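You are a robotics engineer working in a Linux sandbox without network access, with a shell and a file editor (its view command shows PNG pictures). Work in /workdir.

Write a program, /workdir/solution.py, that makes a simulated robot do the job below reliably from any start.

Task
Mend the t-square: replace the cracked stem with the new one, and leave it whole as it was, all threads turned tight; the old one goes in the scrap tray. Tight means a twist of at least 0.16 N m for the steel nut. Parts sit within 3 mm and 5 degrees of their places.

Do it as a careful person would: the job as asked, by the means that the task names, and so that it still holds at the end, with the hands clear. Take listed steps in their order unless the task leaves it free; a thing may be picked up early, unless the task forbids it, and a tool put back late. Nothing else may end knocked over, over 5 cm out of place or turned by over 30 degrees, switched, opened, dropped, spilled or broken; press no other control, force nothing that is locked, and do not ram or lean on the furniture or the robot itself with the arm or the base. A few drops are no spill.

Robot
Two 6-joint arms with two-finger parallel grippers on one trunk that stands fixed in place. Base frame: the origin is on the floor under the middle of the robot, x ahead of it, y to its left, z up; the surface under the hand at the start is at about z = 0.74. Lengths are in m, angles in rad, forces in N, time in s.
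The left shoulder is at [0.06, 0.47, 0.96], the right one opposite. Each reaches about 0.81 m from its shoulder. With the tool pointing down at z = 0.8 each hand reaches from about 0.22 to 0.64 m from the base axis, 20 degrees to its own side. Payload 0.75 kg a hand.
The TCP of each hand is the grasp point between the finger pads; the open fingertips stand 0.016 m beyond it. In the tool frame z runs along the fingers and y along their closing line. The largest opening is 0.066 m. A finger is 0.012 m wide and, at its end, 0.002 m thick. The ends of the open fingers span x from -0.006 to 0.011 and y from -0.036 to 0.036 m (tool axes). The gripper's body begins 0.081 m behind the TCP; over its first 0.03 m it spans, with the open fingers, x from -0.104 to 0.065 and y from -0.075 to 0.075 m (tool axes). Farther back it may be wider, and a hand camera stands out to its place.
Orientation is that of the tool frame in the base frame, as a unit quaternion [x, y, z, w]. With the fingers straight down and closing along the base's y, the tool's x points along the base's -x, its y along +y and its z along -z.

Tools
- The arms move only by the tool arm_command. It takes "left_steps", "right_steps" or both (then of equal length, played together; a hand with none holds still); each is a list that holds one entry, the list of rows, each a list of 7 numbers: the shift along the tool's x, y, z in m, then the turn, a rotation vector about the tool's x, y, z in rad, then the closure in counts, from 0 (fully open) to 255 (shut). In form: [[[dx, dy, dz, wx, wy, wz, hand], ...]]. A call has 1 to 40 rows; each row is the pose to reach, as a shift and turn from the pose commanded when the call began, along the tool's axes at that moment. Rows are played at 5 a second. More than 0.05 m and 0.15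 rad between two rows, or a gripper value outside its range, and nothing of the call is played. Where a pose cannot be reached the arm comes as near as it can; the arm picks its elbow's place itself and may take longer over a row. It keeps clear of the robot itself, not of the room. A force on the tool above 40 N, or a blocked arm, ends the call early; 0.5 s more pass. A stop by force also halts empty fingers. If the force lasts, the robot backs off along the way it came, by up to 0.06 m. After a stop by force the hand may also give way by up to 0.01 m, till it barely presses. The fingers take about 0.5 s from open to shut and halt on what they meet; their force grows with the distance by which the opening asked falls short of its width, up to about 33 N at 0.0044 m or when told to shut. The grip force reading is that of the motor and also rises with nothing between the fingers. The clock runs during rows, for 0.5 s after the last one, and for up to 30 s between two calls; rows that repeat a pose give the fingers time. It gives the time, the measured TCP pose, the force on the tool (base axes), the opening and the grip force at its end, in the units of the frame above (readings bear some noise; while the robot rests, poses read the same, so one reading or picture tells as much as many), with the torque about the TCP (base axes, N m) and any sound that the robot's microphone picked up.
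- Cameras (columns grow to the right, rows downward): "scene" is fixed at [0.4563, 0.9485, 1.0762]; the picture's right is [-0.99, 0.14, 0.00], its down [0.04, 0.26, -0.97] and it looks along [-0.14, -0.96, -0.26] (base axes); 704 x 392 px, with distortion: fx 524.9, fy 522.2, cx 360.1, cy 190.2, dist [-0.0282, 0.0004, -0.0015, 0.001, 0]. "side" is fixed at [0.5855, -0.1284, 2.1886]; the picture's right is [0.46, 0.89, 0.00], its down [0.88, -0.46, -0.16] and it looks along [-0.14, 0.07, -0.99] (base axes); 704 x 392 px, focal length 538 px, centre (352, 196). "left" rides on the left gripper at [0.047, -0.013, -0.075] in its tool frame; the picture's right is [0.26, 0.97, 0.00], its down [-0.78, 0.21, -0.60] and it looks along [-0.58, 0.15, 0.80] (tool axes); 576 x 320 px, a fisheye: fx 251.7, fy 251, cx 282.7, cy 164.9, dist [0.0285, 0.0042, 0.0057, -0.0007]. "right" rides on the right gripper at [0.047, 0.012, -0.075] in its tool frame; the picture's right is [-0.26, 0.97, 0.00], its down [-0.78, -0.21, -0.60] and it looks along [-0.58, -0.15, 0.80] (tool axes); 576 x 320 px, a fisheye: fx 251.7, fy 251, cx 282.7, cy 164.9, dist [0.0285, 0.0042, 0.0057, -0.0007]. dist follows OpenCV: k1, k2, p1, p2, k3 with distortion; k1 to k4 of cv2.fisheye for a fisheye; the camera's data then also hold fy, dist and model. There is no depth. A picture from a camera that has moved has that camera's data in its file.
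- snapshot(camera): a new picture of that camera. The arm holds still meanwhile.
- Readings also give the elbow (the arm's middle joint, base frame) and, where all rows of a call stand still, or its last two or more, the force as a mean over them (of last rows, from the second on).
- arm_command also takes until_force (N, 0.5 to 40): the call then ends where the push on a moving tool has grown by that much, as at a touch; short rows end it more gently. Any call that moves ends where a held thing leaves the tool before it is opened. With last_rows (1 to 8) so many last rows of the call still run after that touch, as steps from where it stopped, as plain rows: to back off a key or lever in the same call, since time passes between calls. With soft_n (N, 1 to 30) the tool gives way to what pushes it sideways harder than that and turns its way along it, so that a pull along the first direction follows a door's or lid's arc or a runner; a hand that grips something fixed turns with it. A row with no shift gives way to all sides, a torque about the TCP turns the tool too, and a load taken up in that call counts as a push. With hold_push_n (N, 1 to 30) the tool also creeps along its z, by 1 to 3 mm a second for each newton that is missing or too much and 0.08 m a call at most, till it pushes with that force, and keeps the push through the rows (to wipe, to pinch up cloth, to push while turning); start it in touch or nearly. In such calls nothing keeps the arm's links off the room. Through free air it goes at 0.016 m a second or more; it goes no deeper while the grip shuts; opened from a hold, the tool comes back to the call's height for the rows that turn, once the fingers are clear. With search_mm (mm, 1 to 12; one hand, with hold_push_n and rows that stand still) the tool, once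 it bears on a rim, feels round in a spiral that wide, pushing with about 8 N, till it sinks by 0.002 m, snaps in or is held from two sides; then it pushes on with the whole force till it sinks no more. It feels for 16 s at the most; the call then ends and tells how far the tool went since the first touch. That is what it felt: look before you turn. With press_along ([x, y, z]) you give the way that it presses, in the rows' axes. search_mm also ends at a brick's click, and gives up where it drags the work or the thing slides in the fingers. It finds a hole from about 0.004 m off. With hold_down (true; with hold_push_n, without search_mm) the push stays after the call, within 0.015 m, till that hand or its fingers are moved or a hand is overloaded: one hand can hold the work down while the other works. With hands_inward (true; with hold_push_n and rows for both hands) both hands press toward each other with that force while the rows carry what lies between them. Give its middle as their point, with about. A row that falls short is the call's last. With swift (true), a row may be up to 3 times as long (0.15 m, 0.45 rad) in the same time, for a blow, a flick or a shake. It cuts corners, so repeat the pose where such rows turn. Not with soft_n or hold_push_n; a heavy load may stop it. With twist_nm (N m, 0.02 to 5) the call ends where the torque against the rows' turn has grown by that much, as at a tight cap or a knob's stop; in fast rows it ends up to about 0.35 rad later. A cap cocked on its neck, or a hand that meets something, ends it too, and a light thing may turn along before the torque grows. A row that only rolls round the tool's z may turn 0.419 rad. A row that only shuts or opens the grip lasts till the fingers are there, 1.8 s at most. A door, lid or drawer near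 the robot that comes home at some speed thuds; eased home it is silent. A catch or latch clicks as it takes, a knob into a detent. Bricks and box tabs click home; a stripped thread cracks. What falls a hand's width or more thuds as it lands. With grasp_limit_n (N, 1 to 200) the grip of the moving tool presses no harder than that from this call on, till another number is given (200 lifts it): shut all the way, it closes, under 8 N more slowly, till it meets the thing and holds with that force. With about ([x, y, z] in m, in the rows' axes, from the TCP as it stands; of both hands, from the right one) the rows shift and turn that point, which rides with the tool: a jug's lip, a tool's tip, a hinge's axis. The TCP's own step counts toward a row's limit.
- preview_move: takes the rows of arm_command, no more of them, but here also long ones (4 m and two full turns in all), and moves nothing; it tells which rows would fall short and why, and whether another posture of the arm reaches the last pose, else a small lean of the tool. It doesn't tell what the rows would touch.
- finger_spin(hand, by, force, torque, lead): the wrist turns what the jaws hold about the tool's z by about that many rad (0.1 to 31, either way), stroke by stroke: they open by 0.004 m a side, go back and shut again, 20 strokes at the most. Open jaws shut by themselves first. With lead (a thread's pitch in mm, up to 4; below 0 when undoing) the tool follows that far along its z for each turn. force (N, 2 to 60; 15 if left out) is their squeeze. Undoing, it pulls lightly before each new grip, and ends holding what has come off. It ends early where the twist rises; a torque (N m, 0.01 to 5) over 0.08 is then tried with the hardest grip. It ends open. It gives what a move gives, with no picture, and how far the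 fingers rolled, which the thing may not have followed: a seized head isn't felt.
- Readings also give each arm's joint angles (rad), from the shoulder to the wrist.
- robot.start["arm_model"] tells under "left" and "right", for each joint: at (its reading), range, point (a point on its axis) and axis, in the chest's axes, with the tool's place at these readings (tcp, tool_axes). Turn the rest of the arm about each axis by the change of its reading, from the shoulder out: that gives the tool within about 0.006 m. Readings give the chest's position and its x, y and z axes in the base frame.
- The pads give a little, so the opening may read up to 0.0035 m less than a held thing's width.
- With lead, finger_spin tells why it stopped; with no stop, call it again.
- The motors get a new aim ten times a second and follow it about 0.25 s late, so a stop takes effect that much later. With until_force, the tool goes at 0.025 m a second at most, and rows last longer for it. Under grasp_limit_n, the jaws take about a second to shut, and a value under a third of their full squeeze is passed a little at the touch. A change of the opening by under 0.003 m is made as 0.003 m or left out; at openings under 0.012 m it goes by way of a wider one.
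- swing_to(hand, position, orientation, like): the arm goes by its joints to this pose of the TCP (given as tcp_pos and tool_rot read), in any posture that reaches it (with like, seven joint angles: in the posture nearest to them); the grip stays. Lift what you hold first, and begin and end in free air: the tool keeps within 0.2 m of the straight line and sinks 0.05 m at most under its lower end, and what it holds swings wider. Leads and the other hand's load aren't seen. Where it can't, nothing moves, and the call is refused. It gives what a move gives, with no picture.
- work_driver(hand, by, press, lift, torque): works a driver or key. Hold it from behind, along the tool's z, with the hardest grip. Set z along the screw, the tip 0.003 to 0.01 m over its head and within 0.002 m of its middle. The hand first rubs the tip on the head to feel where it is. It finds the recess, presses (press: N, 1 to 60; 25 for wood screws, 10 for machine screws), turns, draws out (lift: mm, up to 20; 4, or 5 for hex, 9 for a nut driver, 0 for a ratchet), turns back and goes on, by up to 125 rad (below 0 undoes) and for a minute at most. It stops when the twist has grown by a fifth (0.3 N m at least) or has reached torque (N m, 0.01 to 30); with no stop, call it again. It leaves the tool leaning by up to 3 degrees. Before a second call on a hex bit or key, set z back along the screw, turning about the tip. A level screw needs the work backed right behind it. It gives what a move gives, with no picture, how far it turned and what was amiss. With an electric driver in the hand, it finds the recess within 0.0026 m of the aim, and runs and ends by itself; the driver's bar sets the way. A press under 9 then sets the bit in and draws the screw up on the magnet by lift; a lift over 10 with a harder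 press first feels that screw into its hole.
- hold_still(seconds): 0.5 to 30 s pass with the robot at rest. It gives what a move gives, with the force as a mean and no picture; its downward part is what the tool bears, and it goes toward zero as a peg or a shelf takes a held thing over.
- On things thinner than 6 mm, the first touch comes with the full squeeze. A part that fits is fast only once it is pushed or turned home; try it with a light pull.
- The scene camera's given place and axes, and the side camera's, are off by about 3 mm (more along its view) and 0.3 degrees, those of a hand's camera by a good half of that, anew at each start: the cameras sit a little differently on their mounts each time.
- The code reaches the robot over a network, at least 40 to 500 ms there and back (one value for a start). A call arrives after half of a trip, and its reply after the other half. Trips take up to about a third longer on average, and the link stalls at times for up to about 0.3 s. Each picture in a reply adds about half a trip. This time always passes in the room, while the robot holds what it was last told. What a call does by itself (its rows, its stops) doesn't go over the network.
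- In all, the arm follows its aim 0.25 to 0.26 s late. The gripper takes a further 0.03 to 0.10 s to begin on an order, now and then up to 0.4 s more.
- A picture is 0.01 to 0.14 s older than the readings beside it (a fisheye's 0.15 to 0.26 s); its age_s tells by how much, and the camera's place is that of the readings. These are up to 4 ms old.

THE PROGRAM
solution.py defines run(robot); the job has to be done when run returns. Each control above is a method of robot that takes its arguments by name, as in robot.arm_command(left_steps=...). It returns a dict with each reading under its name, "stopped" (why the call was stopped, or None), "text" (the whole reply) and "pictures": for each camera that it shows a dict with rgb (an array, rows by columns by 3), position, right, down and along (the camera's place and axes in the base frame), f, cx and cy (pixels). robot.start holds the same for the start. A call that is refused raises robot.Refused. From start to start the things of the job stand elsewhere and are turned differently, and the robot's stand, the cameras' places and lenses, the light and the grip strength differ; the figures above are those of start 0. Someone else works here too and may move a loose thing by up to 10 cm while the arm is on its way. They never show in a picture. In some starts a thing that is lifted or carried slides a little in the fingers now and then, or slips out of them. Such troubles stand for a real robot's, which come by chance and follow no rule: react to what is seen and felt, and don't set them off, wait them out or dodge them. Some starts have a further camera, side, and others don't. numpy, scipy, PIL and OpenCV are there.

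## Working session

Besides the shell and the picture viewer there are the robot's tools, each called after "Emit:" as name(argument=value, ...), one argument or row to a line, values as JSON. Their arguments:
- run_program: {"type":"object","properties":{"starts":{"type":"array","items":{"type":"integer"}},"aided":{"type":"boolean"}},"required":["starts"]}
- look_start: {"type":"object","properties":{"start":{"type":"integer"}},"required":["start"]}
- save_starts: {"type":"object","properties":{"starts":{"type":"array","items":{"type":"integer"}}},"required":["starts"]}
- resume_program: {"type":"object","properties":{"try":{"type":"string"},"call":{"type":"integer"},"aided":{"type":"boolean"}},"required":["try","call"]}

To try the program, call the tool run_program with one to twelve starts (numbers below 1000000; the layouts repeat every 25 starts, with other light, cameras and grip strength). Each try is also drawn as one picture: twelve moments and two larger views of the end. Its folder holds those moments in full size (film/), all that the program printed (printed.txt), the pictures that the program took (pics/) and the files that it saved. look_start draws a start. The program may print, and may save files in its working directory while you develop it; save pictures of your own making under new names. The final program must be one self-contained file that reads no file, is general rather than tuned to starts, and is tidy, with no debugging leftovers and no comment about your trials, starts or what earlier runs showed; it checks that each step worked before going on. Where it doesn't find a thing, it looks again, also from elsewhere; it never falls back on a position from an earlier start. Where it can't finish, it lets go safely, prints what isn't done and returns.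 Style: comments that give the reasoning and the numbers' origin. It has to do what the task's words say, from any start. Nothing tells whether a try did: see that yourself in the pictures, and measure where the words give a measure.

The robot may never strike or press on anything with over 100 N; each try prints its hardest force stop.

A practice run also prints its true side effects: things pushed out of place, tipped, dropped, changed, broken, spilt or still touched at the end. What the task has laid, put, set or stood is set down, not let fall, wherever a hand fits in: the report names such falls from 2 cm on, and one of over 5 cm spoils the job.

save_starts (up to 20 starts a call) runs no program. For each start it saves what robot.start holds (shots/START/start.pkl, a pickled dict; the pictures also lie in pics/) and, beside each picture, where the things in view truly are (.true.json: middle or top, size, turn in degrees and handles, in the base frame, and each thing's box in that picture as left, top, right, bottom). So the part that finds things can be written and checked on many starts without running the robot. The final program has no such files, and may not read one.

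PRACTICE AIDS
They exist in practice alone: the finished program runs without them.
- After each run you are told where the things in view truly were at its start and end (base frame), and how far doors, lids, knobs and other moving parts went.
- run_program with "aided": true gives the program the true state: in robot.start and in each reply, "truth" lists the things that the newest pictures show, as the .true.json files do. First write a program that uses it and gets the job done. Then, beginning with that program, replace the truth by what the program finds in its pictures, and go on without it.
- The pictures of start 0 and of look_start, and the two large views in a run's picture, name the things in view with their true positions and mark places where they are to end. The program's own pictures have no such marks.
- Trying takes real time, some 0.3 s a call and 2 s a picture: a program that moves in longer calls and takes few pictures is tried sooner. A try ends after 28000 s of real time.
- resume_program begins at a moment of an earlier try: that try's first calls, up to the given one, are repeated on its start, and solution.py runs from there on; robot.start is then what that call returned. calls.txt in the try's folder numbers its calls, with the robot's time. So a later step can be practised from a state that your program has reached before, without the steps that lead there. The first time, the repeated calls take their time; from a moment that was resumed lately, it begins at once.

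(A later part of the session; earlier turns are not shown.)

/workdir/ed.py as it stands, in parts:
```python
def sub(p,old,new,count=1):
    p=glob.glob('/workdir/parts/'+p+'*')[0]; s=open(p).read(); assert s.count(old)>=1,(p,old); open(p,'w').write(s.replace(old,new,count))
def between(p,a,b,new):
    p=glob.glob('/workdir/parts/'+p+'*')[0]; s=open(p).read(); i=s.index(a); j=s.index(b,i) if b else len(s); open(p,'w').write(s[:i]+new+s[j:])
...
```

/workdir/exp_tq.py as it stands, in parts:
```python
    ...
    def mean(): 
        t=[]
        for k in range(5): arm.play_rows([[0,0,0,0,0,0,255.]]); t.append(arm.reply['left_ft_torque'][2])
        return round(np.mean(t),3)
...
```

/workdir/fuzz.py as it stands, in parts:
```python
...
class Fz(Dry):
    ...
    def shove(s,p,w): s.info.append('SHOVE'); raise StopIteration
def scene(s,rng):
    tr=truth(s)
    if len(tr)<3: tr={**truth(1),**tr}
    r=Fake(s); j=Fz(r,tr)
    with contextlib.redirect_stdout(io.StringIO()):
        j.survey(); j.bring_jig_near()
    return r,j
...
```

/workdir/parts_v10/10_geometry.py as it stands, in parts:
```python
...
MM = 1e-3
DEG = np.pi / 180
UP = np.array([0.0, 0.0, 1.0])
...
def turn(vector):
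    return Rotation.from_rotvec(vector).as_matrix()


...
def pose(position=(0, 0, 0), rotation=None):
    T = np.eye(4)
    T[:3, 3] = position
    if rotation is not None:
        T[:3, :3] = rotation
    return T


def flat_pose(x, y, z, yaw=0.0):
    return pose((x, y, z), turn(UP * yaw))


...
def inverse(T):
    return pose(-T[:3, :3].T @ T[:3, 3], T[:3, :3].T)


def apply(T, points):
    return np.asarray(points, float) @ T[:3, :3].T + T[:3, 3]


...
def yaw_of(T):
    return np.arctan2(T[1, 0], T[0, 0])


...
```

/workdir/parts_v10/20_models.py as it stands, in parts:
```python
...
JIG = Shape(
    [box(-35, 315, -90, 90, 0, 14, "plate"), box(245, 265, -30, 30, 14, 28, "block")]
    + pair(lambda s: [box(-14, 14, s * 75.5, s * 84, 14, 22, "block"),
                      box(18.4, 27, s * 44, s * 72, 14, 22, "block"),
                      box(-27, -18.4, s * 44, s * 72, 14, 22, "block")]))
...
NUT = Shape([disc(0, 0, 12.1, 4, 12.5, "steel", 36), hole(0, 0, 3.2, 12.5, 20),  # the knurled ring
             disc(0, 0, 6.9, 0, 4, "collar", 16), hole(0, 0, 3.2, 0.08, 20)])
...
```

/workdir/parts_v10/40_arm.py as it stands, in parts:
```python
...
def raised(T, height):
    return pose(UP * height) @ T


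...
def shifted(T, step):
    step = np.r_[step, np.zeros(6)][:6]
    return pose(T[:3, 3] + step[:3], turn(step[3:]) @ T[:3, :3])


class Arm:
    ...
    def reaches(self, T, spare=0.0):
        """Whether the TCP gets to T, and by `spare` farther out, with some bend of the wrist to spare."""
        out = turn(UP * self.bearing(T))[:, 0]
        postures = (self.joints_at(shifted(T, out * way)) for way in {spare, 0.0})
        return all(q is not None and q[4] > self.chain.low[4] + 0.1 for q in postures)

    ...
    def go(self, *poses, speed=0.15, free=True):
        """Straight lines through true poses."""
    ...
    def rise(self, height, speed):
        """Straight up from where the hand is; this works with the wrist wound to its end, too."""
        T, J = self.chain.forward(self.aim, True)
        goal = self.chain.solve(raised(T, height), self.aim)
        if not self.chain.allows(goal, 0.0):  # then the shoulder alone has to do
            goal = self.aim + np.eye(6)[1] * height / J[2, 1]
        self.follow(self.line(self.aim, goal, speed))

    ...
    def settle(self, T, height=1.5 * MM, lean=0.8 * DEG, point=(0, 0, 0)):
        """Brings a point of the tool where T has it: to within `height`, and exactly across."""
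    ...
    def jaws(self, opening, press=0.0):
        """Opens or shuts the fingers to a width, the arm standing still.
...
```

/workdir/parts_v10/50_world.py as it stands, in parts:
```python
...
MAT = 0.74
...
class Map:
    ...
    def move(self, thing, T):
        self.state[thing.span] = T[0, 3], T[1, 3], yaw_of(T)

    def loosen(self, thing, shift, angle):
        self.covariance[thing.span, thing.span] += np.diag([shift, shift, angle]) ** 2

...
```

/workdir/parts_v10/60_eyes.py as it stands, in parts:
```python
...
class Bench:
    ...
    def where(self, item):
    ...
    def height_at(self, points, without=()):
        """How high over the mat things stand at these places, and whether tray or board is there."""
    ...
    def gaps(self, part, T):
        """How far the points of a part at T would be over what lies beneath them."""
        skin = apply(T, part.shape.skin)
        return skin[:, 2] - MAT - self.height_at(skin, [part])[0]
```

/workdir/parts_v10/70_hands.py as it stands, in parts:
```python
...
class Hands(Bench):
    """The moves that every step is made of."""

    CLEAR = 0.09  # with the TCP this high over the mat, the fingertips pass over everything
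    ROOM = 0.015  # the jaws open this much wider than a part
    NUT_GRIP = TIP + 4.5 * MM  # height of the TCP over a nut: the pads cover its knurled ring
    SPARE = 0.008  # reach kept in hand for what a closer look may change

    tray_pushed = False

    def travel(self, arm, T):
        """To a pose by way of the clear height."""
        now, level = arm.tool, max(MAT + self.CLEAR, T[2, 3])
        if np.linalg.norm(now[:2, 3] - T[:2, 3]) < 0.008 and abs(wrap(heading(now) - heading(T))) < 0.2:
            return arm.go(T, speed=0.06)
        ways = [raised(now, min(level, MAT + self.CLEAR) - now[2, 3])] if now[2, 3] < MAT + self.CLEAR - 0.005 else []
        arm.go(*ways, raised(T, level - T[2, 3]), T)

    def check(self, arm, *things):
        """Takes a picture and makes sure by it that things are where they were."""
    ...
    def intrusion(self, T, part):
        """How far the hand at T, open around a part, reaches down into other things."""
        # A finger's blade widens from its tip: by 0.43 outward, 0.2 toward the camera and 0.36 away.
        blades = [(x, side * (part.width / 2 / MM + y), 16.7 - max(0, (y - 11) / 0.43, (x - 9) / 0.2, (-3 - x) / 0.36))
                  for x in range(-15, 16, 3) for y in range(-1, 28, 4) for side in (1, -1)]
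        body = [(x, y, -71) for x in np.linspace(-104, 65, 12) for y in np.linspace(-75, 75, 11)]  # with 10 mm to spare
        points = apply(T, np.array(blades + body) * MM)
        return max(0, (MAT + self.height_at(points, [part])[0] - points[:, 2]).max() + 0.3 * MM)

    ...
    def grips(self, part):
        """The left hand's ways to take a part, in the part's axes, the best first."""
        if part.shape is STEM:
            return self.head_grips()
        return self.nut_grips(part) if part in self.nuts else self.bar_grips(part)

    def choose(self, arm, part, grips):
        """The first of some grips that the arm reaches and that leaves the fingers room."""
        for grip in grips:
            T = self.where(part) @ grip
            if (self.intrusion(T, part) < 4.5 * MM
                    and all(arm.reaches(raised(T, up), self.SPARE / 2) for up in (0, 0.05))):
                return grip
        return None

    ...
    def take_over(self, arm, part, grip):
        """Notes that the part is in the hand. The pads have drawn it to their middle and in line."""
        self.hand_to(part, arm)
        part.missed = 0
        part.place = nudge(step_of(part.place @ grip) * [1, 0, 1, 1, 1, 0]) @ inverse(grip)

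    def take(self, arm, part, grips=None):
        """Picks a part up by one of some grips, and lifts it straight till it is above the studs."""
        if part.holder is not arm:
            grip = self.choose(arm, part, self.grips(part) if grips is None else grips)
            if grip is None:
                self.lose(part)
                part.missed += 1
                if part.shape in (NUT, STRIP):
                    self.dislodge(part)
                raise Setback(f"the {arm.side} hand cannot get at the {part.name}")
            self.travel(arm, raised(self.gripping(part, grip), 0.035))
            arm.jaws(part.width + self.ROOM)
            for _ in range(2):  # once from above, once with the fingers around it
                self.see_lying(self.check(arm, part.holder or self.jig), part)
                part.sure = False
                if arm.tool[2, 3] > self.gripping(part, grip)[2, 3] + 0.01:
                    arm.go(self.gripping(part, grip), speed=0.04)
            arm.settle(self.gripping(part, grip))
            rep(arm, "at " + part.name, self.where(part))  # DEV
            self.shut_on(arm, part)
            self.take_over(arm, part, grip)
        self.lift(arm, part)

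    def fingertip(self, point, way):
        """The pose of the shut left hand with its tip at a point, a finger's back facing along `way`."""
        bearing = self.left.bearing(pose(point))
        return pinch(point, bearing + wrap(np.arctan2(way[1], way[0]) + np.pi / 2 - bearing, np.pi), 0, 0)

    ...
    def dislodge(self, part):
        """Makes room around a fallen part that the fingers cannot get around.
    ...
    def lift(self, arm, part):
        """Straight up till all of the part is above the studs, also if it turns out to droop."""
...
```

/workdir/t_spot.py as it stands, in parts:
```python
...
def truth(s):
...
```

```bash
cd /workdir; cat parts/60_eyes.py; cat drops.py; cat dry.py
```

```text
# ---------------------------------------------------------------- the parts, and looking at them

class Part:
    """A part of the t-square. `place` is its pose on its holder: a Thing, an Arm or the mat (None)."""

    def __init__(self, name, shape, width, holder, place, home=None):
        self.name, self.shape, self.width = name, shape, width
        self.holder, self.place = holder, place
        self.home = place if home is None else home  # its pose on the jig in the whole t-square
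        self.sure = True  # its place is so well known that it helps to find its holder
        self.on_studs = home is None
        self.lost = False
        self.flat = True  # it is known to lie level
        self.missed = 0  # how often it could not be found, or not be got at
        self.undone = 0.0  # of a nut: how far it has been turned up its thread

    @property
    def known(self):
        return not self.lost and (not isinstance(self.holder, Thing) or self.holder.known)


# How a fallen part may lie, level and tilted, in steps that a fit's leeway spans.
ATTITUDES = {
    STEM: ([np.eye(3)], []),
    STRIP: ([np.eye(3)], turn(np.array([(0, 90, 0), (0, 60, 0), (0, 30, 0), (0, -60, 0), (0, -30, 0),
                                        (20, 0, 0), (-20, 0, 0)]) * DEG)),
    NUT: (turn([(0, 0, 0), (np.pi, 0, 0)]),
          [turn(turn(UP * a) @ (tilt * DEG, 0, 0)) for tilt, count in ((25, 6), (52, 9), (90, 15), (128, 9), (155, 6))
           for a in np.arange(count) * 2 * np.pi / count]),
}


def leeway(shift, angle, point=(0, 0, 0)):
    """Covariance of a pose in its own axes, from mm and degrees about one of its points."""
    A = carry_over(pose(point))
    return A @ spread(np.array(shift) * MM, np.array(angle) * DEG) @ A.T


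class Bench:
    """What is known of the work, and the hand cameras that keep it up to date."""

    # Shares of the expected edges that show. A third or so lines up with something by chance,
    # and the wider the search, the more; shade and glare hide up to half of them.
    GONE, FOUND, SURE = 0.33, 0.5, 0.62

    CELL = 3 * MM  # of the chart, which covers all that the left hand reaches
    CHART = np.stack(np.broadcast_arrays(np.arange(0.2, 0.7, CELL)[:, None], np.arange(-0.2, 0.65, CELL), MAT), -1)

    def __init__(self, robot):
        self.robot = robot
        self.bare = np.zeros(self.CHART.shape[:2], bool)
        self.left, self.right = Arm(robot, "left"), Arm(robot, "right")
        self.map = Map([self.left, self.right])
        self.jig = self.map.add("setting jig", JIG)
        self.tray = self.map.add("scrap tray", TRAY)
        self.board = self.map.add("spare stem board", BOARD)
        self.things = [self.jig, self.tray, self.board]
        self.head = Part("head", HEAD, HEAD_WIDTH, self.jig, pose(UP * PLATE_TOP))
        self.old = Part("cracked stem", STEM, STEM_WIDTH, self.jig, pose(UP * STEM_SEAT))
        self.new = Part("new stem", STEM, STEM_WIDTH, self.board, pose(UP * BOARD_SEAT), self.old.home)
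        self.strip = Part("clamp strip", STRIP, STRIP_WIDTH, self.jig, pose(UP * STRIP_SEAT))
        self.nuts = [Part(name, NUT, NUT_WIDTH, self.jig, pose((0, y, NUT_SEAT)))
                     for name, y in (("first nut", -STUD_Y), ("second nut", STUD_Y))]
        self.parts = [self.head, self.old, self.new, self.strip] + self.nuts

    def where(self, item):
        if item is None:
            return pose()
        if isinstance(item, Arm):
            return item.tool
        if isinstance(item, Part):
            return self.where(item.holder) @ item.place
        return self.map.pose(item)

    def hand_to(self, part, holder):
        """The part stays where it is, but moves with another holder from now on."""
        part.place = inverse(self.where(holder)) @ self.where(part)
        part.holder, part.sure, part.on_studs = holder, False, False

    def lose(self, part):
        self.hand_to(part, None)
        part.lost, part.flat = True, False
        return Setback(f"the {part.name} is not where it was")

    def regain(self, part):
        """Notes that a part has been found again; it may turn out to be on its studs still."""
        part.lost = False
        seen = inverse(self.where(self.jig)) @ self.where(part)
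        askew = tilt_of(seen) > 20 * DEG or abs(yaw_of(seen)) > 4 * DEG and part not in self.nuts
        if np.linalg.norm((seen - part.home)[:2, 3]) < 4 * MM and seen[2, 3] < STUD_TOP and not askew:
            part.holder, part.on_studs, part.flat = self.jig, True, True
            part.place = pose(np.r_[part.home[:2, 3], max(seen[2, 3], part.home[2, 3])])

    def held_by(self, arm):
        return [part for part in self.parts if part.holder is arm]

    def height_at(self, points, without=()):
        """How high over the mat things stand at these places, and whether tray or board is there."""
        eye = np.r_[points[:, :2].mean(0), MAT + 100]
        rays = unit(np.c_[points[:, :2], np.full(len(points), MAT)] - eye)
        height, taken = np.zeros(len(points)), np.zeros(len(points), bool)
        for item in self.things + self.parts:
            if item.known and item not in [*without, *self.held_by(self.left), *self.held_by(self.right)]:
                depth = item.shape.hit(pose(-eye) @ self.where(item), rays)[0]
                height = np.maximum(height, 100 + depth * rays[:, 2])
                taken |= np.isfinite(depth) & (item in (self.tray, self.board))
        return height, taken

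    # ---- pictures

    def snap(self, arm):
        view = View(self.robot.snapshot(camera=arm.side)["pictures"][arm.side])
        self.map.drift(arm)
        if arm.mount is None:
            # The camera sits some mm off its given place; the fingers' outline shows how.
            arm.mount = inverse(view.pose) @ arm.read
            found = fit(lambda T: finger_edges(view, T, arm.opening), arm.mount, spread(2 * MM, 0.12 * DEG))
            note("mount", found.support, inverse(found.T)[:3, 3] * 1e3)  # DEV
            if found.support > self.FOUND:
                arm.mount = found.T
        view.arm, view.hidden = arm, finger_mask(view, arm.mount, arm.opening)
        return view

    @staticmethod
    def camera(view):
        """From base axes to those of a picture's camera."""
        return view.arm.mount @ inverse(view.arm.tool)

    def scenery(self, view, without):
        """Shapes and poses, in camera axes, of all else that lies about."""
        return [(item.shape, self.camera(view) @ self.where(item))
                for item in self.things + self.parts if item not in without and item.known]

    def match(self, view, shape, T, covariance, without):
        """Fits a shape among the others; pose and covariance are in camera axes."""
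        others = self.scenery(view, without)
        how = fit if shape in (NUT, STRIP, HEAD) else fit_long
        return how(lambda T: visible_edges(view, shape, T, others, view.hidden), T, covariance)

    def loaded(self, thing):
        """A thing's shape together with the parts on it, and those parts."""
        riders = [part for part in self.parts if part.holder is thing and part.sure]
        return Group([(thing.shape, pose())] + [(part.shape, part.place) for part in riders]), riders

    def measure(self, view, thing):
        shape, riders = self.loaded(thing)
        T, _, covariance = self.map.expect(view.arm, thing)
        return self.match(view, shape, T, covariance, [thing] + riders)

    def look(self, view, thing):
        """Corrects the map by a picture of a thing. False if it has gone; a poor view tells nothing."""
        found = near = self.measure(view, thing)
        if near.expected >= 50 and near.support <= self.FOUND:
            covariance = self.map.covariance.copy()
            self.map.loosen(thing, 8 * MM, 2 * DEG)
            self.map.doubt(view.arm, 2 * MM, 1 * DEG, view.arm.q)
            found = self.measure(view, thing)
            if found.support <= self.SURE:
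                found, self.map.covariance = near, covariance
        b = inverse(self.where(thing)) @ view.arm.tool  # DEV
        if found.support > self.FOUND and found.count >= 25:
            self.map.correct(view.arm, thing, found)
        a = inverse(self.where(thing)) @ view.arm.tool  # DEV
        note("look", thing.name, "%.2f e%.2f %d/%d" % (found.support, found.endwise, found.count, found.expected), "WIDE" * (found is not near), gap(b, a)[:3] * 1e3, gap(b, a)[3:] / DEG, "off", view.arm.offset / DEG); keep(view, thing.name, found)  # DEV
        return found.expected < 50 or found.support > self.GONE

    def see(self, view, part, covariance, widen=(3,)):
        """Corrects a part's place by a picture; `covariance` is its leeway in its own axes.

        True if the part shows, False if it is not there, None if the view is too dark to tell.
        """
        T = self.camera(view) @ self.where(part)
        covariance = carry_over(T) @ covariance @ carry_over(T).T
        found = self.match(view, part.shape, T, covariance, [part])
        for scale in widen:
            if found.support < 0.7:
                # A wider search has more chances to fit by luck, so it has to be clearly better.
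                wider = self.match(view, part.shape, T, scale**2 * covariance, [part])
                if wider.share > max(found.share + 0.1, self.FOUND):
                    found = wider
        d = step_of(inverse(T) @ found.T); note("see", part.name, "%.2f %.2f %.2f e%.2f %d" % (found.support, found.share, found.missing, found.endwise, found.count), d[:3] * 1e3, d[3:] / DEG); keep(view, part.name, found)  # DEV
        if found.support > self.FOUND:
            part.place = part.place @ inverse(T) @ found.T
            return True
        return False if found.missing > self.GONE else None

    def chart(self, view):
        """Notes where a picture shows the bare mat: there is table, and nothing stands on it."""
        pixels = view.project(apply(self.camera(view), self.CHART))
        clear = view.inside(pixels) & (view.sample(view.hidden, pixels) == 0)
        self.bare |= clear & (colours_at(view, pixels, clear)[..., 0] > 0.6)

    def candidates(self, view, shape, tops, count):
        """Likely poses of a shape's top at some heights over the mat, the likeliest first."""
        pixels = np.stack(np.meshgrid(np.arange(view.width), np.arange(view.height)), -1).reshape(-1, 2)
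        view.blocked = view.hidden.copy()
        for part in self.held_by(view.arm):
            depth = part.shape.hit(view.arm.mount @ part.place, view.rays(pixels))[0]
            view.blocked += np.isfinite(depth).reshape(view.hidden.shape)
        found = [entry for top in tops for entry in likely_poses(view, self.camera(view), shape, MAT + top, count)]
        return [T for _, T in sorted(found, key=lambda entry: -entry[0])]

    def spot_thing(self, view, thing, final):
        """Searches a whole picture for a thing and puts it on the map, for good if `final`."""
        best = (0, None, None)
        # With an end hidden by a finger, the colours match farther along, so a first sighting is tried too.
        for T in [self.where(thing)] * final + self.candidates(view, self.loaded(thing)[0], [0.02], 4):
            self.map.sighted(view.arm, thing, T)
            found = self.measure(view, thing)
            note("spot", thing.name, T[:2, 3], "%.0f" % (yaw_of(T) / DEG), "%.2f %.2f %d %d" % (found.support, found.endwise, found.count, found.evidence))  # DEV
            sure = min(found.support, found.endwise + 0.15) >= self.SURE
            if found.count >= 60 and found.support > self.FOUND and (sure or not final):
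                best = max(best, (found.evidence, found, T), key=lambda entry: entry[0])
        score, found, T = best
        if score:
            self.map.sighted(view.arm, thing, T)
            if final:
                self.map.correct(view.arm, thing, found)
            keep(view, thing.name, found)  # DEV
        return score > 0

    def on_twin(self, part, T):
        """Whether the other nut, or the other stem, is known to lie there: it must not be taken for this one."""
        middle, near = part.shape.middle, 0.08 if part.shape is STEM else 0.015
        return any(np.linalg.norm(apply(self.where(other), middle) - apply(T, middle)) < near
                   for other in self.parts if other.shape is part.shape and other.known)

    def fallen_places(self, view, part):
        """Level poses near which a picture suggests a lost part, the likeliest first."""
        top = part.shape.points[:, 2].max()
        # It may lie on anything from the mat to the studs' tops.
        for T in self.candidates(view, part.shape, top + np.linspace(2 * MM, STUD_TOP, 5), 10):
            T = raised(T, -top)
            gaps = self.gaps(part, T)
            if gaps.min() < 8 * MM and gaps.max() > top - 8 * MM and not self.on_twin(part, T):
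                yield T

    def fallen_fits(self, view, part):
        """Fits of a lost part at the likely places: lying level, and if that fails, tilted."""
        shape, tried = part.shape, []
        level, tilted = ATTITUDES[shape]

        def try_turned(T, turns):
            for R in turns:
                guess = self.resting(view, part, T @ about(shape.middle, R))
                tried.append((T, self.fit_fallen(view, part, guess, 3, 9)))

        def best_first():
            return sorted(tried, key=lambda entry: -entry[1].evidence)

        for T in islice(self.fallen_places(view, part), 14):
            tilt = 2 if np.ptp(self.gaps(part, T)) < 0.016 else 7  # on uneven ground it may lean
            tried += [(T, self.fit_fallen(view, part, T @ about(shape.middle, R), 2, tilt)) for R in level]
        if not any(found.merit > 0.7 * found.count > 30 for _, found in tried):
            # Tilted, its outline still matches the level one in part, some mm off its true place.
            last = self.where(part)
            last = flat_pose(*apply(last, shape.middle), np.arctan2(-last[0, 1], last[1, 1])) @ pose(-shape.middle)
            mixed = [T for both in zip(tried, best_first()) for T, _ in both]
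            for T in self.apart(view, shape, [last] + mixed, 6):
                try_turned(T, tilted[::2])
            base = inverse(self.camera(view))
            fitted = [shifted(T, apply(base @ found.T - T, shape.middle)) for T, found in best_first()]
            for T in self.apart(view, shape, fitted, 3):
                try_turned(T, [*level, *tilted])
        return [found for _, found in tried]

    def spot_part(self, view, part):
        """Searches a whole picture for a part that may lie anywhere, and any way up. Gives the fit's merit."""
        shape = part.shape
        if shape is not STEM:
            # The strip's round ends look just like a nut, so edges that are accounted for are left out.
            edges = visible_edges(view, Group(self.scenery(view, [part])), pose())
            for pixel, along in zip(edges.pixels, edges.along):
                stroke = np.rint([pixel - 3 * along, pixel + 3 * along]).astype(np.int32)
                cv2.polylines(view.hidden, [stroke], False, 1, 2)
        fits = self.fallen_fits(view, part)
        best = max(fits, key=lambda found: found.merit, default=None)
        for f in sorted(fits, key=lambda f: -f.merit)[:1]: note("spot", part.name, f.text)  # DEV
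        self.fits = fits  # DEV
        if best is None or best.merit < 12:
            return 0
        keep(view, part.name, best)  # DEV
        T = inverse(self.camera(view)) @ best.T
        # The strip looks the same from both ends; it will have turned the lesser way.
        T = T @ flat_pose(0, 0, 0, np.pi * (part is self.strip and T[:3, 0] @ part.place[:3, 0] < 0))
        # Lying nearly level on something, it lies level.
        lean = np.cross(T[:3, 2], UP * np.sign(T[2, 2]))
        flat = T @ about(shape.middle, turn(lean @ T[:3, :3]))
        drop = np.percentile(self.gaps(part, flat), 6)
        part.flat = np.linalg.norm(lean) < 6 * DEG and abs(drop) < 4 * MM
        part.place = raised(flat, -drop) if part.flat else T
        return best.merit

    def apart(self, view, shape, poses, count):
        """The first few of some poses that lie on different lines of sight."""
        chosen = []
        for T in poses:
            sight = unit(apply(self.camera(view) @ T, shape.middle))
            if len(chosen) < count and all(np.linalg.norm(sight - other) > 0.05 for other, _ in chosen):
                chosen.append((sight, T))
        return [T for _, T in chosen]

    def resting(self, view, part, T):
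        """A pose moved along the camera's line of sight till the part just touches what is beneath it."""
        sight = unit(apply(T, part.shape.middle) - inverse(self.camera(view))[:3, 3])
        for _ in range(2):
            T = shifted(T, -sight / sight[2] * np.percentile(self.gaps(part, T), 3))
        return T

    def fit_fallen(self, view, part, T, shift, tilt):
        """Fits a part near a pose, with a leeway in mm and degrees, and weighs the fit's merit."""
        shape, guess = part.shape, self.camera(view) @ T
        shift, pitch = (2 * shift, tilt / 3) if shape is STEM else (shift, tilt)  # a stem is long
        loose = leeway(shift, (tilt, pitch, 3), shape.middle)
        # The search has given the line of sight much better than the distance along it.
        A, sight = carry_over(guess), np.r_[unit(apply(guess, shape.middle)), 0, 0, 0] * 5 * MM
        found = self.match(view, shape, guess, A @ loose @ A.T + np.outer(sight, sight), [part])
        T = inverse(self.camera(view)) @ found.T
        gaps = self.gaps(part, T)
        # It has to rest on something without being sunk in it, but for a stud through a hole.
        if (found.count and found.weakest > self.FOUND and gaps.min() < 7 * MM and np.percentile(gaps, 8) > -6 * MM
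                and not self.red(view, apply(found.T, shape.skin)) and not self.on_twin(part, T)):
            # A true outline shows to about 87 %, one matched by chance to 45 %, so a miss weighs twice
            # as much as a hit. The nut mirrors the room and has no excuse in the shade.
            found.merit = found.count * (3 - 2 / (found.share if shape is NUT else found.support))
        found.believed = found.merit > 12  # DEV
        T = found.at = inverse(self.camera(view)) @ found.T; found.text = "%s yaw %.0f tilt %.0f %.2f %.2f w%.2f n%d ev%.0f gap %.0f %.0f %s %s" % (np.round(apply(inverse(self.where(self.jig)) @ T, shape.middle) * 1e3), yaw_of(T) / DEG, tilt_of(T) / DEG, found.support, found.share, found.weakest, found.count, found.evidence, gaps.min() * 1e3, np.percentile(gaps, 8) * 1e3, "m%.0f" % found.merit, "BELIEVED" * int(found.believed))  # DEV
        return found

    @staticmethod
    def red(view, points):
        """Whether the picture is red at some points: the tray's walls have an outline like the strip's."""
        pixels = view.project(points)[None]
        return colours_at(view, pixels, view.inside(pixels))[0, :, 3].mean() > 0.5

    def gaps(self, part, T):
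        """How far the points of a part at T would be over what lies beneath them."""
        skin = apply(T, part.shape.skin)
        return skin[:, 2] - MAT - self.height_at(skin, [part])[0]


# ======== drop tests
RNG=None
COUNT={"first nut":3,"second nut":3,"clamp strip":3,"cracked stem":0,"new stem":0}
_lift=Job.lift
def lift(self,arm,part):
    global RNG
    if RNG is None: RNG=np.random.default_rng(int(abs(SPY.start['left_tcp_pos'][0])*1e4)+int(abs(SPY.start['right_tcp_pos'][1])*1e7)+SEED)
    _lift(self,arm,part)
    if COUNT.get(part.name,0)<=0 or arm is not self.left or -part.place[2,2]<np.cos(26*DEG): return
    COUNT[part.name]-=1
    big=part.shape is STEM
    for _ in range(200):
        r=RNG.choice([0.003,0.012,0.035]) if not big else RNG.choice([0.002,0.01])
        tilt=RNG.normal(0,1,3)*np.array([1,1,.7])*DEG*(RNG.choice([3,15]) if not big else 2)
        T=self.where(self.jig)@pose(np.r_[part.home[:2,3]+RNG.normal(0,r,2),0.066],turn(tilt))
        if part in self.nuts: T=T@flat_pose(0,0,0,yaw_of(self.where(part))-yaw_of(T))
        low=apply(T,part.shape.points)[:,2].min()
        T=raised(T,max(0,MAT+0.06-low))
        if arm.reaches(T@inverse(part.place),0.005) and T[0,3]>0.34 and (T@inverse(part.place))[2,2]<-np.cos(30*DEG): break
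    arm.go(T@inverse(part.place))
    arm.jaws(part.width+0.02); arm.jaws(0)
    note('DROP',part.name,(inverse(self.where(self.jig))@T)[:3,3]*1e3,tilt/DEG)
    raise Setback('dropped on purpose')
Job.lift=lift
Job.TRIES=14
_regain=Job.regain
def regain(self,item):
    _regain(self,item)
    if item in self.parts:
        T=inverse(self.where(self.jig))@self.where(item); top=item.shape.points[:,2].max()
        note('REGAIN',item.name,apply(T,(0.134*(item.shape is STEM),0,top/2))*1e3,'yaw %.0f tilt %.0f'%(yaw_of(T)/DEG,tilt_of(T)/DEG),'flat',item.flat,'studs',item.on_studs,'TRUE',rel(item))
Job.regain=regain
def rel(item):
    J=TRUTH.get('setting jig')
    if not J: return
    Tj=flat_pose(*J['centre'][:2],MAT,J['yaw']*DEG)@pose((-0.14,0,0))
    return [(apply(inverse(Tj),t['centre'])*1e3,round(t['yaw']-J['yaw']),t['tilt']) for t in SPY.seen if 'centre' in t and (t['name']==item.name or 'nut' in item.name and 'nut' in t['name'])]
TRUTH={}
_snap=Job.snap
def snap(self,arm):
    v=_snap(self,arm); TRUTH.update({t['name']:t for t in SPY.seen if 'centre' in t}); return v
Job.snap=snap
_steps=Job.steps
Job.steps=lambda self:_steps(self)[:4]
SEED=1
from t_spot import *
import dev,io,contextlib
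class Fake:
    class Refused(Exception): pass
    def __init__(s,n):
        s.start=pickle.load(open(f'shots/{n}/start.pkl','rb')); s.r=dict(s.start); s.n=0
        s.ch={k:Chain(s.start['arm_model'][k],np.array(s.start['chest position'])) for k in('left','right')}
        s.q={k:np.array(s.start[k+'_joint angles'])[MOVING] for k in s.ch}; s.minq5=9; s.maxstep=0; s.rows=0
    def arm_command(s,twist_nm=None,**kw):
        s.n+=1; r=s.r; r['stopped']=None; r['text']=''
        for k,(rows,) in kw.items():
            k=k[:-6]; ch=s.ch[k]; T0=ch.forward(s.q[k]); assert 1<=len(rows)<=40; last=np.zeros(6); s.rows+=len(rows)
            for row in rows:
                d=np.array(row[:6]); dr=np.linalg.norm(turn_of(turn(last[3:]).T@turn(d[3:])))
                pure=np.abs(d[:5]-last[:5]).max()<1e-9
                if np.linalg.norm(d[:3]-last[:3])>.05 or dr>(.419 if pure else .15): raise s.Refused('row too long %.3f %.3f'%(np.linalg.norm(d[:3]-last[:3]),dr))
                last=d
                q=ch.solve(T0@pose(d[:3],turn(d[3:])),s.q[k]); assert q is not None
                s.maxstep=max(s.maxstep,np.abs(q-s.q[k])[:5].max()); s.q[k]=q; s.minq5=min(s.minq5,q[4])
            full=np.zeros(7); full[MOVING]=q
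            r[k+'_joint angles']=full; r[k+'_tcp_pos']=ch.forward(q)[:3,3]; r[k+'_gripper_width']=max(.053*(row[6]==255),OPENING*(1-row[6]/255)); r[k+'_ft_torque']=[0,0,.3]; r[k+'_force']=[0,0,0]
        if twist_nm and s.job.seated(): r['stopped']='twist'
        return dict(r)
class V: pass
class Dry(Job):
    def __init__(s,robot,tr):
        super().__init__(robot); s.tr=tr; robot.job=s; s.arcs=[]; s.info=[]
        for a in (s.left,s.right):
            a.lag[:,1]=0; a.lag_covariance[:,1,1]=0
            def arc(q,g,sp,a=a,f=a.arc): s.arcs.append((a.side,[p.name for p in s.held_by(a)])); return f(q,g,sp)
            a.arc=arc
    def seated(s): return any(n.on_studs and n.undone and not n.sure and (n.place-n.home)[2,3]<.5*MM for n in s.nuts)
    def snap(s,arm): v=V(); v.arm=arm; return v
    def look(s,v,t): return True
    def see(s,*a,**k): return True
    @staticmethod
    def holds(a,p): return True
    def spot_thing(s,v,t,final): s.map.move(t,s.tr[t.name]); return True
    def chart(s,v):
        P=s.CHART; s.bare=(P[...,0]>.31)&(P[...,1]<.55)&(cv2.dilate((s.height_at(P.reshape(-1,3))[0]>MM).reshape(s.bare.shape).astype(np.uint8),np.ones((7,7),np.uint8))==0)
    def choose(s,arm,part,grips):
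        g=super().choose(arm,part,grips)
        if g is not None and part.shape is STEM: s.info.append('%s%d/%.0f'%(arm.side[0],round(g[0,3]*1e3,-1),180-tilt_of(g)/DEG))
        return g
dev.rep=dev.checkpoint=lambda *a:None; dev.tr=lambda *a:None; dev.note=lambda *a:None
if __name__=='__main__':
  amp=float(sys.argv[3]) if len(sys.argv)>3 else 0
  for n in range(int(sys.argv[1]),int(sys.argv[2])):
    s=n%25; rng=np.random.default_rng(n); tr=truth(s)
    if len(tr)<3: tr={**truth(1),**tr}
    common=rng.normal(0,amp*MM,3)
    tr={k:flat_pose(*common[:2],0,0)@T for k,T in tr.items()}
    r=Fake(s); j=Dry(r,tr); t0=time.time(); out=io.StringIO()
    with contextlib.redirect_stdout(out): j.work()
    print(n,'calls',r.n,'q5 %.2f step %.2f'%(r.minq5,r.maxstep),*j.info,'ARC' *bool(j.arcs),j.arcs or '','slid'*bool(np.abs(j.slid-pose()).max()>0),out.getvalue().strip().replace('\n',' | ')[:150].replace('the t-square is mended','ok'),'%.0fs'%(time.time()-t0),flush=True)
```

```bash
cd /workdir; cat > /tmp/e.py <<'EOF'
import sys; sys.path.insert(0,'/workdir')
from ed import *
sub('60','''        self.undone = 0.0  # of a nut''','''        self.room = ROOM  # the jaws open this much wider than the part
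        self.undone = 0.0  # of a nut''')
sub('60','''class Part:
''','''ROOM = 0.015  # takes up the hand's error as it comes down; half of it will do with care


class Part:
''')
sub('70','''    ROOM = 0.015  # the jaws open this much wider than a part
''','')
sub('70','''        blades = [(x, side * (part.width / 2 / MM + y), 16.7 - max(0, (y - 11) / 0.43, (x - 9) / 0.2, (-3 - x) / 0.36))
                  for x in range(-15, 16, 3) for y in range(-1, 28, 4) for side in (1, -1)]
''','''        back = (part.width + part.room) / 2 / MM + 3.5
        blades = [(x, side * (back + y), 16.7 - max(0, y / 0.43, (x - 9) / 0.2, (-3 - x) / 0.36))
                  for x in range(-15, 16, 3) for y in range(-12, 17, 4) for side in (1, -1)]
''')
sub('70','''        """The first of some grips that the arm reaches and that leaves the fingers room."""
        for grip in grips:
            T = self.where(part) @ grip
''','''        """The first of some grips that the arm reaches and that leaves the fingers room, in a nook less."""
        for room, grip in product((ROOM, ROOM / 2), grips):
            T, part.room = self.where(part) @ grip, room
''')
sub('70','''        part.missed = 0
        part.place = nudge''','''        part.missed, part.room = 0, ROOM
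        part.place = nudge''')
sub('70','''            arm.jaws(part.width + self.ROOM)
            for _ in range(2):''','''            arm.jaws(part.width + part.room)
            for _ in range(2):''')
sub('70','''                    arm.jaws(part.width + self.ROOM)
''','''                    arm.jaws(part.width + ROOM)
''')
EOF
python3 /tmp/e.py; grep -n "ROOM" parts/*.py *.py | grep -v solution | head -20; cat ed.py; head -20 t_spot.py; cat dev.py | head -30
```

```text
parts/60_eyes.py:5:ROOM = 0.015  # takes up the hand's error as it comes down; half of it will do with care
parts/60_eyes.py:20:        self.room = ROOM  # the jaws open this much wider than the part
parts/70_hands.py:228:        for room, grip in product((ROOM, ROOM / 2), grips):
parts/70_hands.py:245:        part.missed, part.room = 0, ROOM
parts/70_hands.py:333:                    arm.jaws(part.width + ROOM)
def sub(p,old,new,count=1):
    p=glob.glob('/workdir/parts/'+p+'*')[0]; s=open(p).read(); assert s.count(old)>=1,(p,old); open(p,'w').write(s.replace(old,new,count))
def between(p,a,b,new):
    p=glob.glob('/workdir/parts/'+p+'*')[0]; s=open(p).read(); i=s.index(a); j=s.index(b,i) if b else len(s); open(p,'w').write(s[:i]+new+s[j:])
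import glob
from dev import *
import dev
class R:
    def __init__(s,n): s.start=pickle.load(open(f'shots/{n}/start.pkl','rb'))
    def snapshot(s,camera): return s.start
LOG=[]
dev.note=lambda *a: LOG.append(a)
def truth(s):
    th=start_truth(s%25); th.update(start_truth(s)); 
    if 'scrap tray' not in th:
        for k in (s+25,s%25+25,s%25):
            th={**start_truth(k),**th}
    out={}
    for name,key,off in (('setting jig','clamp strip',0),('scrap tray','scrap tray',0),('spare stem board','new stem',-.134)):
        if key in th: c=th[key]; out[name]=flat_pose(*c['centre'][:2],MAT,c['yaw']*DEG)@pose((off,0,0))
    return out
if __name__=='__main__':
  for s in range(int(sys.argv[1]),int(sys.argv[2])):
    b=Bench(R(s)); tr=truth(s); line=f'{s:2d}'; t0=time.time()
    for arm,things in ((b.left,(b.jig,b.tray)),(b.right,(b.board,))):
import glob,pickle,json,sys,time
def load_parts(upto='99'):
    g=globals()
    for f in sorted(glob.glob('/workdir/parts/*.py')):
        if f.split('/')[-1][:2]<=upto: exec(compile(open(f).read(),f,'exec'),g)
load_parts()
np.set_printoptions(precision=2,suppress=True,linewidth=200)
def tool_of(r,side): return pose(r[side+'_tcp_pos'],Rotation.from_quat(r[side+'_tool_rot']).as_matrix())
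def gam(rgb,g=0.6): return np.ascontiguousarray((255*(np.asarray(rgb)[...,::-1]/255.)**g).astype(np.uint8))
def tile(ims,cols):
    h=max(i.shape[0] for i in ims); w=max(i.shape[1] for i in ims)
    M=np.zeros(((len(ims)+cols-1)//cols*h,cols*w,3),np.uint8)
    for k,i in enumerate(ims): M[k//cols*h:k//cols*h+i.shape[0],k%cols*w:k%cols*w+i.shape[1]]=i
    return M
def start_truth(s):
    th={}
    for f in glob.glob(f'/workdir/shots/{s}/pics/*.true.json'):
        for t in json.load(open(f))['things']:
            if 'centre' in t: th[t['name']]=t
    return th
def rectify(V,T,z,x0,x1,y0,y1,s=5,g=0.5,grid=10):
    X,Y=np.meshgrid(np.arange(x0,x1,1/s),np.arange(y1,y0,-1/s))
    P=np.stack([X,Y,np.full_like(X,z)],-1)*MM
    im=gam(V.sample(V.rgb,V.project(apply(T,P))),g)
    for x in range(int(np.ceil(x0/grid))*grid,x1,grid):
        for y in range(int(np.ceil(y0/grid))*grid,y1,grid):
            cv2.circle(im,(int((x-x0)*s),int((y1-y)*s)),1,(255,255,0),-1)
        if x%20==0: cv2.putText(im,str(x),(int((x-x0)*s)-8,12),0,.4,(255,0,255))
    for y in range(int(np.ceil(y0/grid))*grid,y1,grid):
        if y%20==0: cv2.putText(im,str(y),(0,int((y1-y)*s)+4),0,.4,(255,0,255))
```

```bash
cd /workdir; cat > nook.py <<'EOF'
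from fuzz import *
s=int(sys.argv[1]); state=sys.argv[2]
rng=np.random.default_rng(s); r,j=scene(s,rng)
j.nuts[1].place=pose((.1,.06,.014)) if 'n' not in state else j.nuts[1].home
if 's' not in state: j.strip.place=pose((.15,-.06,.014),turn(UP*np.pi/2))
if 'm' not in state: j.old.holder,j.old.place=j.tray,pose((-.134,0,.004))
nut=j.nuts[0]; nut.holder=None; nut.on_studs=False; nut.sure=False; nut.undone=.007; j.tray_pushed=True
for y in range(-104,1,4):
    line=''
    for x in range(-48,73,4):
        T=j.where(j.jig)@pose((x*MM,y*MM,.1)); skin=apply(T,NUT.skin); h=j.height_at(skin,[nut])[0]
        top=h.max()
        # rests flat if the middle is supported at the top height
        mid=np.linalg.norm((skin-T[:3,3])[:,:2],axis=1)<6*MM
        ring=h[~mid].max(); base=h[mid].max()
        if np.mean(h[mid]>base-MM)<.6 or ring>base+4*MM: line+='.'; continue
        nut.place=raised(T,MAT+base-T[2,3]); nut.lost=False; nut.flat=True
        g=j.choose(j.left,nut,j.grips(nut))
        if g is not None: line+='g' if nut.room==ROOM else 'n'; continue
        try: j.dislodge(nut); line+='X'
        except StopIteration: line+='p'
    print('%4d'%y,line,flush=True)
EOF
(timeout 560 python3 nook.py 11 m > o1.txt 2>&1 &) ; timeout 560 python3 nook.py 11 msn > o2.txt 2>&1; sleep 5; paste o1.txt o2.txt
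```

```text
-104 ggggggggggggggggggggggggggggggg	-104 ggggggggggggggggggggggggggggggg
-100 ggggggggggggggggggggggggggggggg	-100 ggggggggggggggggggggggggggggggg
 -96 gg.............................	 -96 gg.............................
 -92 g..............................	 -92 g..............................
 -88 g..............................	 -88 g..............................
 -84 g...ggg............gggggggggggg	 -84 g...ggg............gggggggggggg
 -80 g....................gggggggggg	 -80 g....................gggggggggg
 -76 g.....................ggggggggg	 -76 g.....................ggggggggg
 -72 g........gggggggg.....ggggggggg	 -72 g........gggggggg.....ggggggggg
 -68 g........gggggggg.....ggggggggg	 -68 g........gggggggg.....ggggggggg
 -64 g........gggggggg.....ggggggggg	 -64 g........gggggggg.....ggggggggg
 -60 g........gggggggg.....ggggggggg	 -60 g........gggggggg.....ggggggggg
 -56 g........gggggggg.....ggggggggg	 -56 g........g.....gg.....ggggggggg
 -52 g.....................ggggggggg	 -52 g.....................ggggggggg
 -48 g.....................ggggggggg	 -48 g.....................ggggggggg
 -44 g.....................ngggggggg	 -44 g.....................ngggggggg
 -40 g........g......gg....Xnggggggg	 -40 g.....................Xnggggggg
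 -36 g...............ggg....Xngggggg	 -36 g.................g....Xngggggg
 -32 g...gg......g...gggg...XXXngggg	 -32 g...gg......g.....gg...XXXngggg
 -28 g...gg..........gggg...........	 -28 g...gg............gg...........
 -24 g...gg..........ggggg..........	 -24 g...gg............ggg..........
 -20 g...gg...g.....ggggggg.........	 -20 g...gg............gggg.........
 -16 g...gg...gggggggggggggggggggggg	 -16 g...gg....ggggg...ggggggggggggg
 -12 g...gg...gggggggggggggggggggggg	 -12 g...gg....ggggg...ggggggggggggg
  -8 g...gg...gggggggggggggggggggggg	  -8 g...gg....ggggg...ggggggggggggg
  -4 g...gg...gggggggggggggggggggggg	  -4 g...gg....ggggg...ggggggggggggg
   0 g...gg...gggggggggggggggggggggg	   0 g...gg....ggggg...ggggggggggggg
```

```bash
cd /workdir; cat > /tmp/e.py <<'EOF'
import sys; sys.path.insert(0,'/workdir')
from ed import *
between('70','    def shove(self','    def lift(self','''    def shove(self, point, way, press=0.0):
        """Moves the shut fingertip from a point along a way, commanded lower by `press`."""
        arm, T = self.left, self.fingertip(point, way)
        self.travel(arm, raised(T, 0.035))
        arm.jaws(0)
        self.check(arm, self.jig)
        arm.go(T, speed=0.04)
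        arm.settle(T)
        arm.go(raised(T, -press), shifted(raised(T, -press), way), speed=0.025, free=False)
        arm.rise(0.05, speed=0.08)

    def dislodge(self, part):
        """Makes room around a fallen part that the fingers cannot get around.

        A tray close to it is pushed 35 mm away, which still counts as its place. Failing that, the part
        itself is pushed, which also makes it fall flat if it leans or stands on edge. Out of a nook,
        where no finger gets behind it, it is dragged by its top.
        """
        tray, outline = self.where(self.tray), self.outline(part)
        across = apply(inverse(tray), outline)[:, 1]
        if not self.tray_pushed and 0.065 < np.abs(across).min() < 0.1:
            away, self.tray_pushed = -np.sign(across[0]) * tray[:3, 1], True
            self.shove(tray[:3, 3] + 0.055 * away + 0.014 * UP, 0.042 * away)  # from inside, at the far wall
            self.map.move(self.tray, shifted(tray, 0.035 * away))
            return self.map.loosen(self.tray, 8 * MM, 4 * DEG)
        T, middle, top, pushes = self.where(part), outline.mean(0), outline[:, 2].max(), []
        yaw = np.arctan2(-T[0, 1], T[1, 1])
        ways = turn(UP * (yaw + np.arange(8) * np.pi / 4)[:, None]).transpose(0, 2, 1)
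        for (way, side, _), drag, length in product(ways, (False, True), (0.02, 0.04, 0.07)):
            behind = ((outline - middle) @ way)[np.abs((outline - middle) @ side) < 6 * MM].min()
            start, lowest, highest = (2 * MM, 2 * MM, 3 * MM) if drag else (behind - 7 * MM, -6 * MM, -3 * MM)
            track = np.array([middle + way * (start + x) + side * y
                              for x in np.arange(-8 * MM, length + 12 * MM, 2 * MM) for y in np.arange(-9, 10, 3) * MM])
            tip = np.r_[(middle + start * way)[:2], max(top + lowest, MAT + self.height_at(track)[0].max() + 2 * MM)]
            end = flat_pose(*middle + way * length, yaw) @ pose(-part.shape.middle)
            passed = (shifted(T, way * x) for x in np.linspace(0.01, length, 6))
            hands = (self.fingertip(tip + way * x, way) for x in (0, length))
            if (tip[2] < top + highest and end[0, 3] > 0.34  # well behind the table's front edge
                    and all(self.gaps(part, place).min() > -3 * MM for place in passed)
                    and all(self.left.reaches(hand, self.SPARE) for hand in hands)):
                part.place = raised(end, -self.gaps(part, end).min())
                useless = self.choose(self.left, part, self.grips(part)) is None
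                pushes.append((useless, drag, length, tip, way * (length + 3 * MM), 7 * MM * drag))  # about 5 N
        part.place = T
        if pushes:
            self.shove(*min(pushes, key=lambda push: push[:3])[3:])

''')
EOF
python3 /tmp/e.py; sed -i 's/def shove(s,p,w): s.info.append(.SHOVE.)/def shove(s,p,w,press=0): s.info.append("DRAG" if press else "SHOVE")/' fuzz.py
sed -i "s/except StopIteration: line+='p'/except StopIteration: line+='d' if j.info[-1]=='DRAG' else 'p'/; s/range(-104,1,4)/range(-52,-28,2)/; s/range(-48,73,4)/range(34,65,2)/" nook.py
(timeout 560 python3 nook.py 11 m > o1.txt 2>&1 &) ; timeout 560 python3 nook.py 3 msn > o2.txt 2>&1; sleep 5; paste o1.txt o2.txt; cat harness.py | head -70
```

```text
 -52 ..gggggggggggggg	 -52 ..gggggggggggggg
 -50 ..gggggggggggggg	 -50 ..gggggggggggggg
 -48 ..gggggggggggggg	 -48 ..gggggggggggggg
 -46 ..nggggggggggggg	 -46 ..gggggggggggggg
 -44 ..nnnggggggggggg	 -44 ..nnnggggggggggg
 -42 ..dnnngggggggggg	 -42 ..nnnngggggggggg
 -40 ..ddnngggggggggg	 -40 ..XXnnnggggggggg
 -38 ...dnnnggggggggg	 -38 ...XXnnngggggggg
 -36 ....ddnnnggggggg	 -36 ....XXXngggggggg
 -34 ....ddddnngggggg	 -34 ....XXXXnngggggg
 -32 .....dddddnngggg	 -32 .....XXXdnnggggg
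 -30 ................	 -30 ................


# ======== development harness (not part of the final program)
import pickle,io,base64,zlib
LOG=[]
class Spy:
    def __init__(s,robot,n=0): s.r=robot; s.start=robot.start; s.Refused=robot.Refused; s.n=n; s.last=robot.start; s.seen=robot.start.get('truth',[])
    def __getattr__(s,name):
        def call(**kw):
            r=getattr(s.r,name)(**kw); s.n+=1; s.last=r
            if r.get('truth'): s.seen=r['truth']
            for l in extra(r):
                if l and not l.startswith(QUIET): note('TEXT',name,l[:200])
            LOG.append((s.n,name,kw,r)); return r
        return call
SPY=None
QUIET=('taken',)
def tr(*names):
    return [(t['name'][:9],t['centre'],t['yaw'],t['tilt']) for t in SPY.seen if t['name'] in names and 'centre' in t]
def extra(r):
    return [l for l in r['text'].split('\n') if not any(l.startswith(k) for k in ('left_','right_','chest','time','left joints','right joints'))]
def note(*a): print(f'[{SPY.n}]',*a,file=open('notes.txt','a'))
def rep(arm,tag,frame=None):
    r=arm.reply; T=arm.tool if frame is None else inverse(frame)@arm.tool
    note(f'{tag} t={r["time"]} tcp',np.round(T[:3,3]*1e3,1),'tilt',np.round(T[:2,2]/DEG,1),'j6 %.2f'%arm.q[5],'w',arm.opening,'F',r.get(arm.side+'_mean force',r[arm.side+'_force']),'Mz',r[arm.side+'_ft_torque'][2],'g',r[arm.side+'_grasp_force'],r['stopped'] or '',extra(r) or '')
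class P(pickle.Pickler):
    def persistent_id(s,o):
        if o is SPY: return 'SPY'
        if isinstance(o,type) and globals().get(o.__name__) is o and o.__module__==P.__module__: return o.__name__
        if isinstance(o,Shape):
            for k,v in globals().items():
                if v is o: return k
class U(pickle.Unpickler):
    def persistent_load(s,k): return globals()[k]
def checkpoint(job,name):
    b=io.BytesIO(); P(b,protocol=2).dump((SPY.n,job)); open(f'cp_{name}.pkl','wb').write(b.getvalue()); note('checkpoint',name)
KEEP=[]
def keep(V,name,f):
    KEEP.append((SPY.n,name,V.rgb.astype(np.uint8) if not KEEP or KEEP[-1][0]!=SPY.n else KEEP[-1][2],{k:v for k,v in V.__dict__.items() if k not in('rgb','log','arm','hidden')},V.arm.mount,V.arm.opening,f.T,(f.edges.pixels,f.found) if f.count else None))
RESUME=None
def run(robot):
    global SPY
    np.set_printoptions(precision=2,suppress=True,linewidth=200)
    SPY=Spy(robot); pickle.dump({k:v for k,v in robot.start.items() if k!='pictures'},open('start.pkl','wb'))
    try:
        if RESUME:
            SPY.n,job=U(io.BytesIO(zlib.decompress(base64.b64decode(RESUME)))).load()
        else: job=Job(SPY)
        job.work()
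    except Exception as e:
        import traceback; note(traceback.format_exc()); print('FAILED',SPY.n,repr(e))
    finally: pickle.dump([(n,a,k,{x:y for x,y in r.items() if x!='pictures'}) for n,a,k,r in LOG],open('log.pkl','wb')); pickle.dump(KEEP,open('keep.pkl','wb'))
```

```bash
cd /workdir; python3 - <<'EOF'
from fuzz import *
for s in range(25):
    tr=truth(s)
    if 'setting jig' in tr:
        T=tr['setting jig']; print(s,T[:2,3],'%.0f'%(yaw_of(T)/DEG),apply(T,(.044,-.056,0))[:2],apply(T,(.044,.056,0))[:2], 'plate minx %.3f'%apply(T,JIG.points)[:,0].min())
EOF
```

```text
0 [0.39 0.15] -95 [0.33 0.11] [0.44 0.1 ] plate minx 0.272
1 [0.41 0.21] -98 [0.35 0.17] [0.46 0.16] plate minx 0.276
2 [0.46 0.1 ] -46 [0.45 0.03] [0.53 0.11] plate minx 0.374
3 [0.35 0.15] -81 [0.3 0.1] [0.42 0.11] plate minx 0.259
4 [0.52 0.05] -106 [0.45 0.02] [ 0.56 -0.01] plate minx 0.345
5 [0.48 0.18] -88 [0.43 0.13] [0.54 0.13] plate minx 0.390
6 [0.55 0.19] -88 [0.5  0.14] [0.61 0.15] plate minx 0.463
7 [0.56 0.23] -93 [0.5  0.19] [0.61 0.18] plate minx 0.452
8 [0.5  0.19] -65 [0.47 0.12] [0.57 0.17] plate minx 0.408
9 [0.53 0.2 ] -104 [0.46 0.17] [0.57 0.14] plate minx 0.366
10 [0.45 0.09] -102 [0.39 0.06] [0.49 0.04] plate minx 0.296
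11 [0.52 0.15] -83 [0.47 0.1 ] [0.58 0.11] plate minx 0.428
12 [0.51 0.19] -74 [0.47 0.13] [0.58 0.16] plate minx 0.418
13 [0.48 0.14] -82 [0.43 0.09] [0.54 0.11] plate minx 0.386
14 [0.54 0.17] -55 [0.52 0.11] [0.61 0.17] plate minx 0.451
15 [0.46 0.15] -104 [0.4  0.12] [0.5  0.09] plate minx 0.299
16 [0.42 0.12] -90 [0.37 0.08] [0.48 0.08] plate minx 0.332
17 [0.48 0.21] -80 [0.43 0.16] [0.54 0.18] plate minx 0.386
18 [0.42 0.09] -77 [0.38 0.03] [0.49 0.06] plate minx 0.329
19 [0.45 0.17] -93 [0.39 0.13] [0.5  0.13] plate minx 0.339
20 [0.5  0.12] -85 [0.45 0.07] [0.56 0.08] plate minx 0.405
21 [0.37 0.13] -76 [0.33 0.08] [0.44 0.1 ] plate minx 0.278
22 [0.39 0.09] -86 [0.34 0.05] [0.45 0.05] plate minx 0.298
23 [0.43 0.08] -87 [0.37 0.03] [0.48 0.04] plate minx 0.335
24 [0.5  0.03] -120 [0.43 0.02] [ 0.53 -0.03] plate minx 0.269
```

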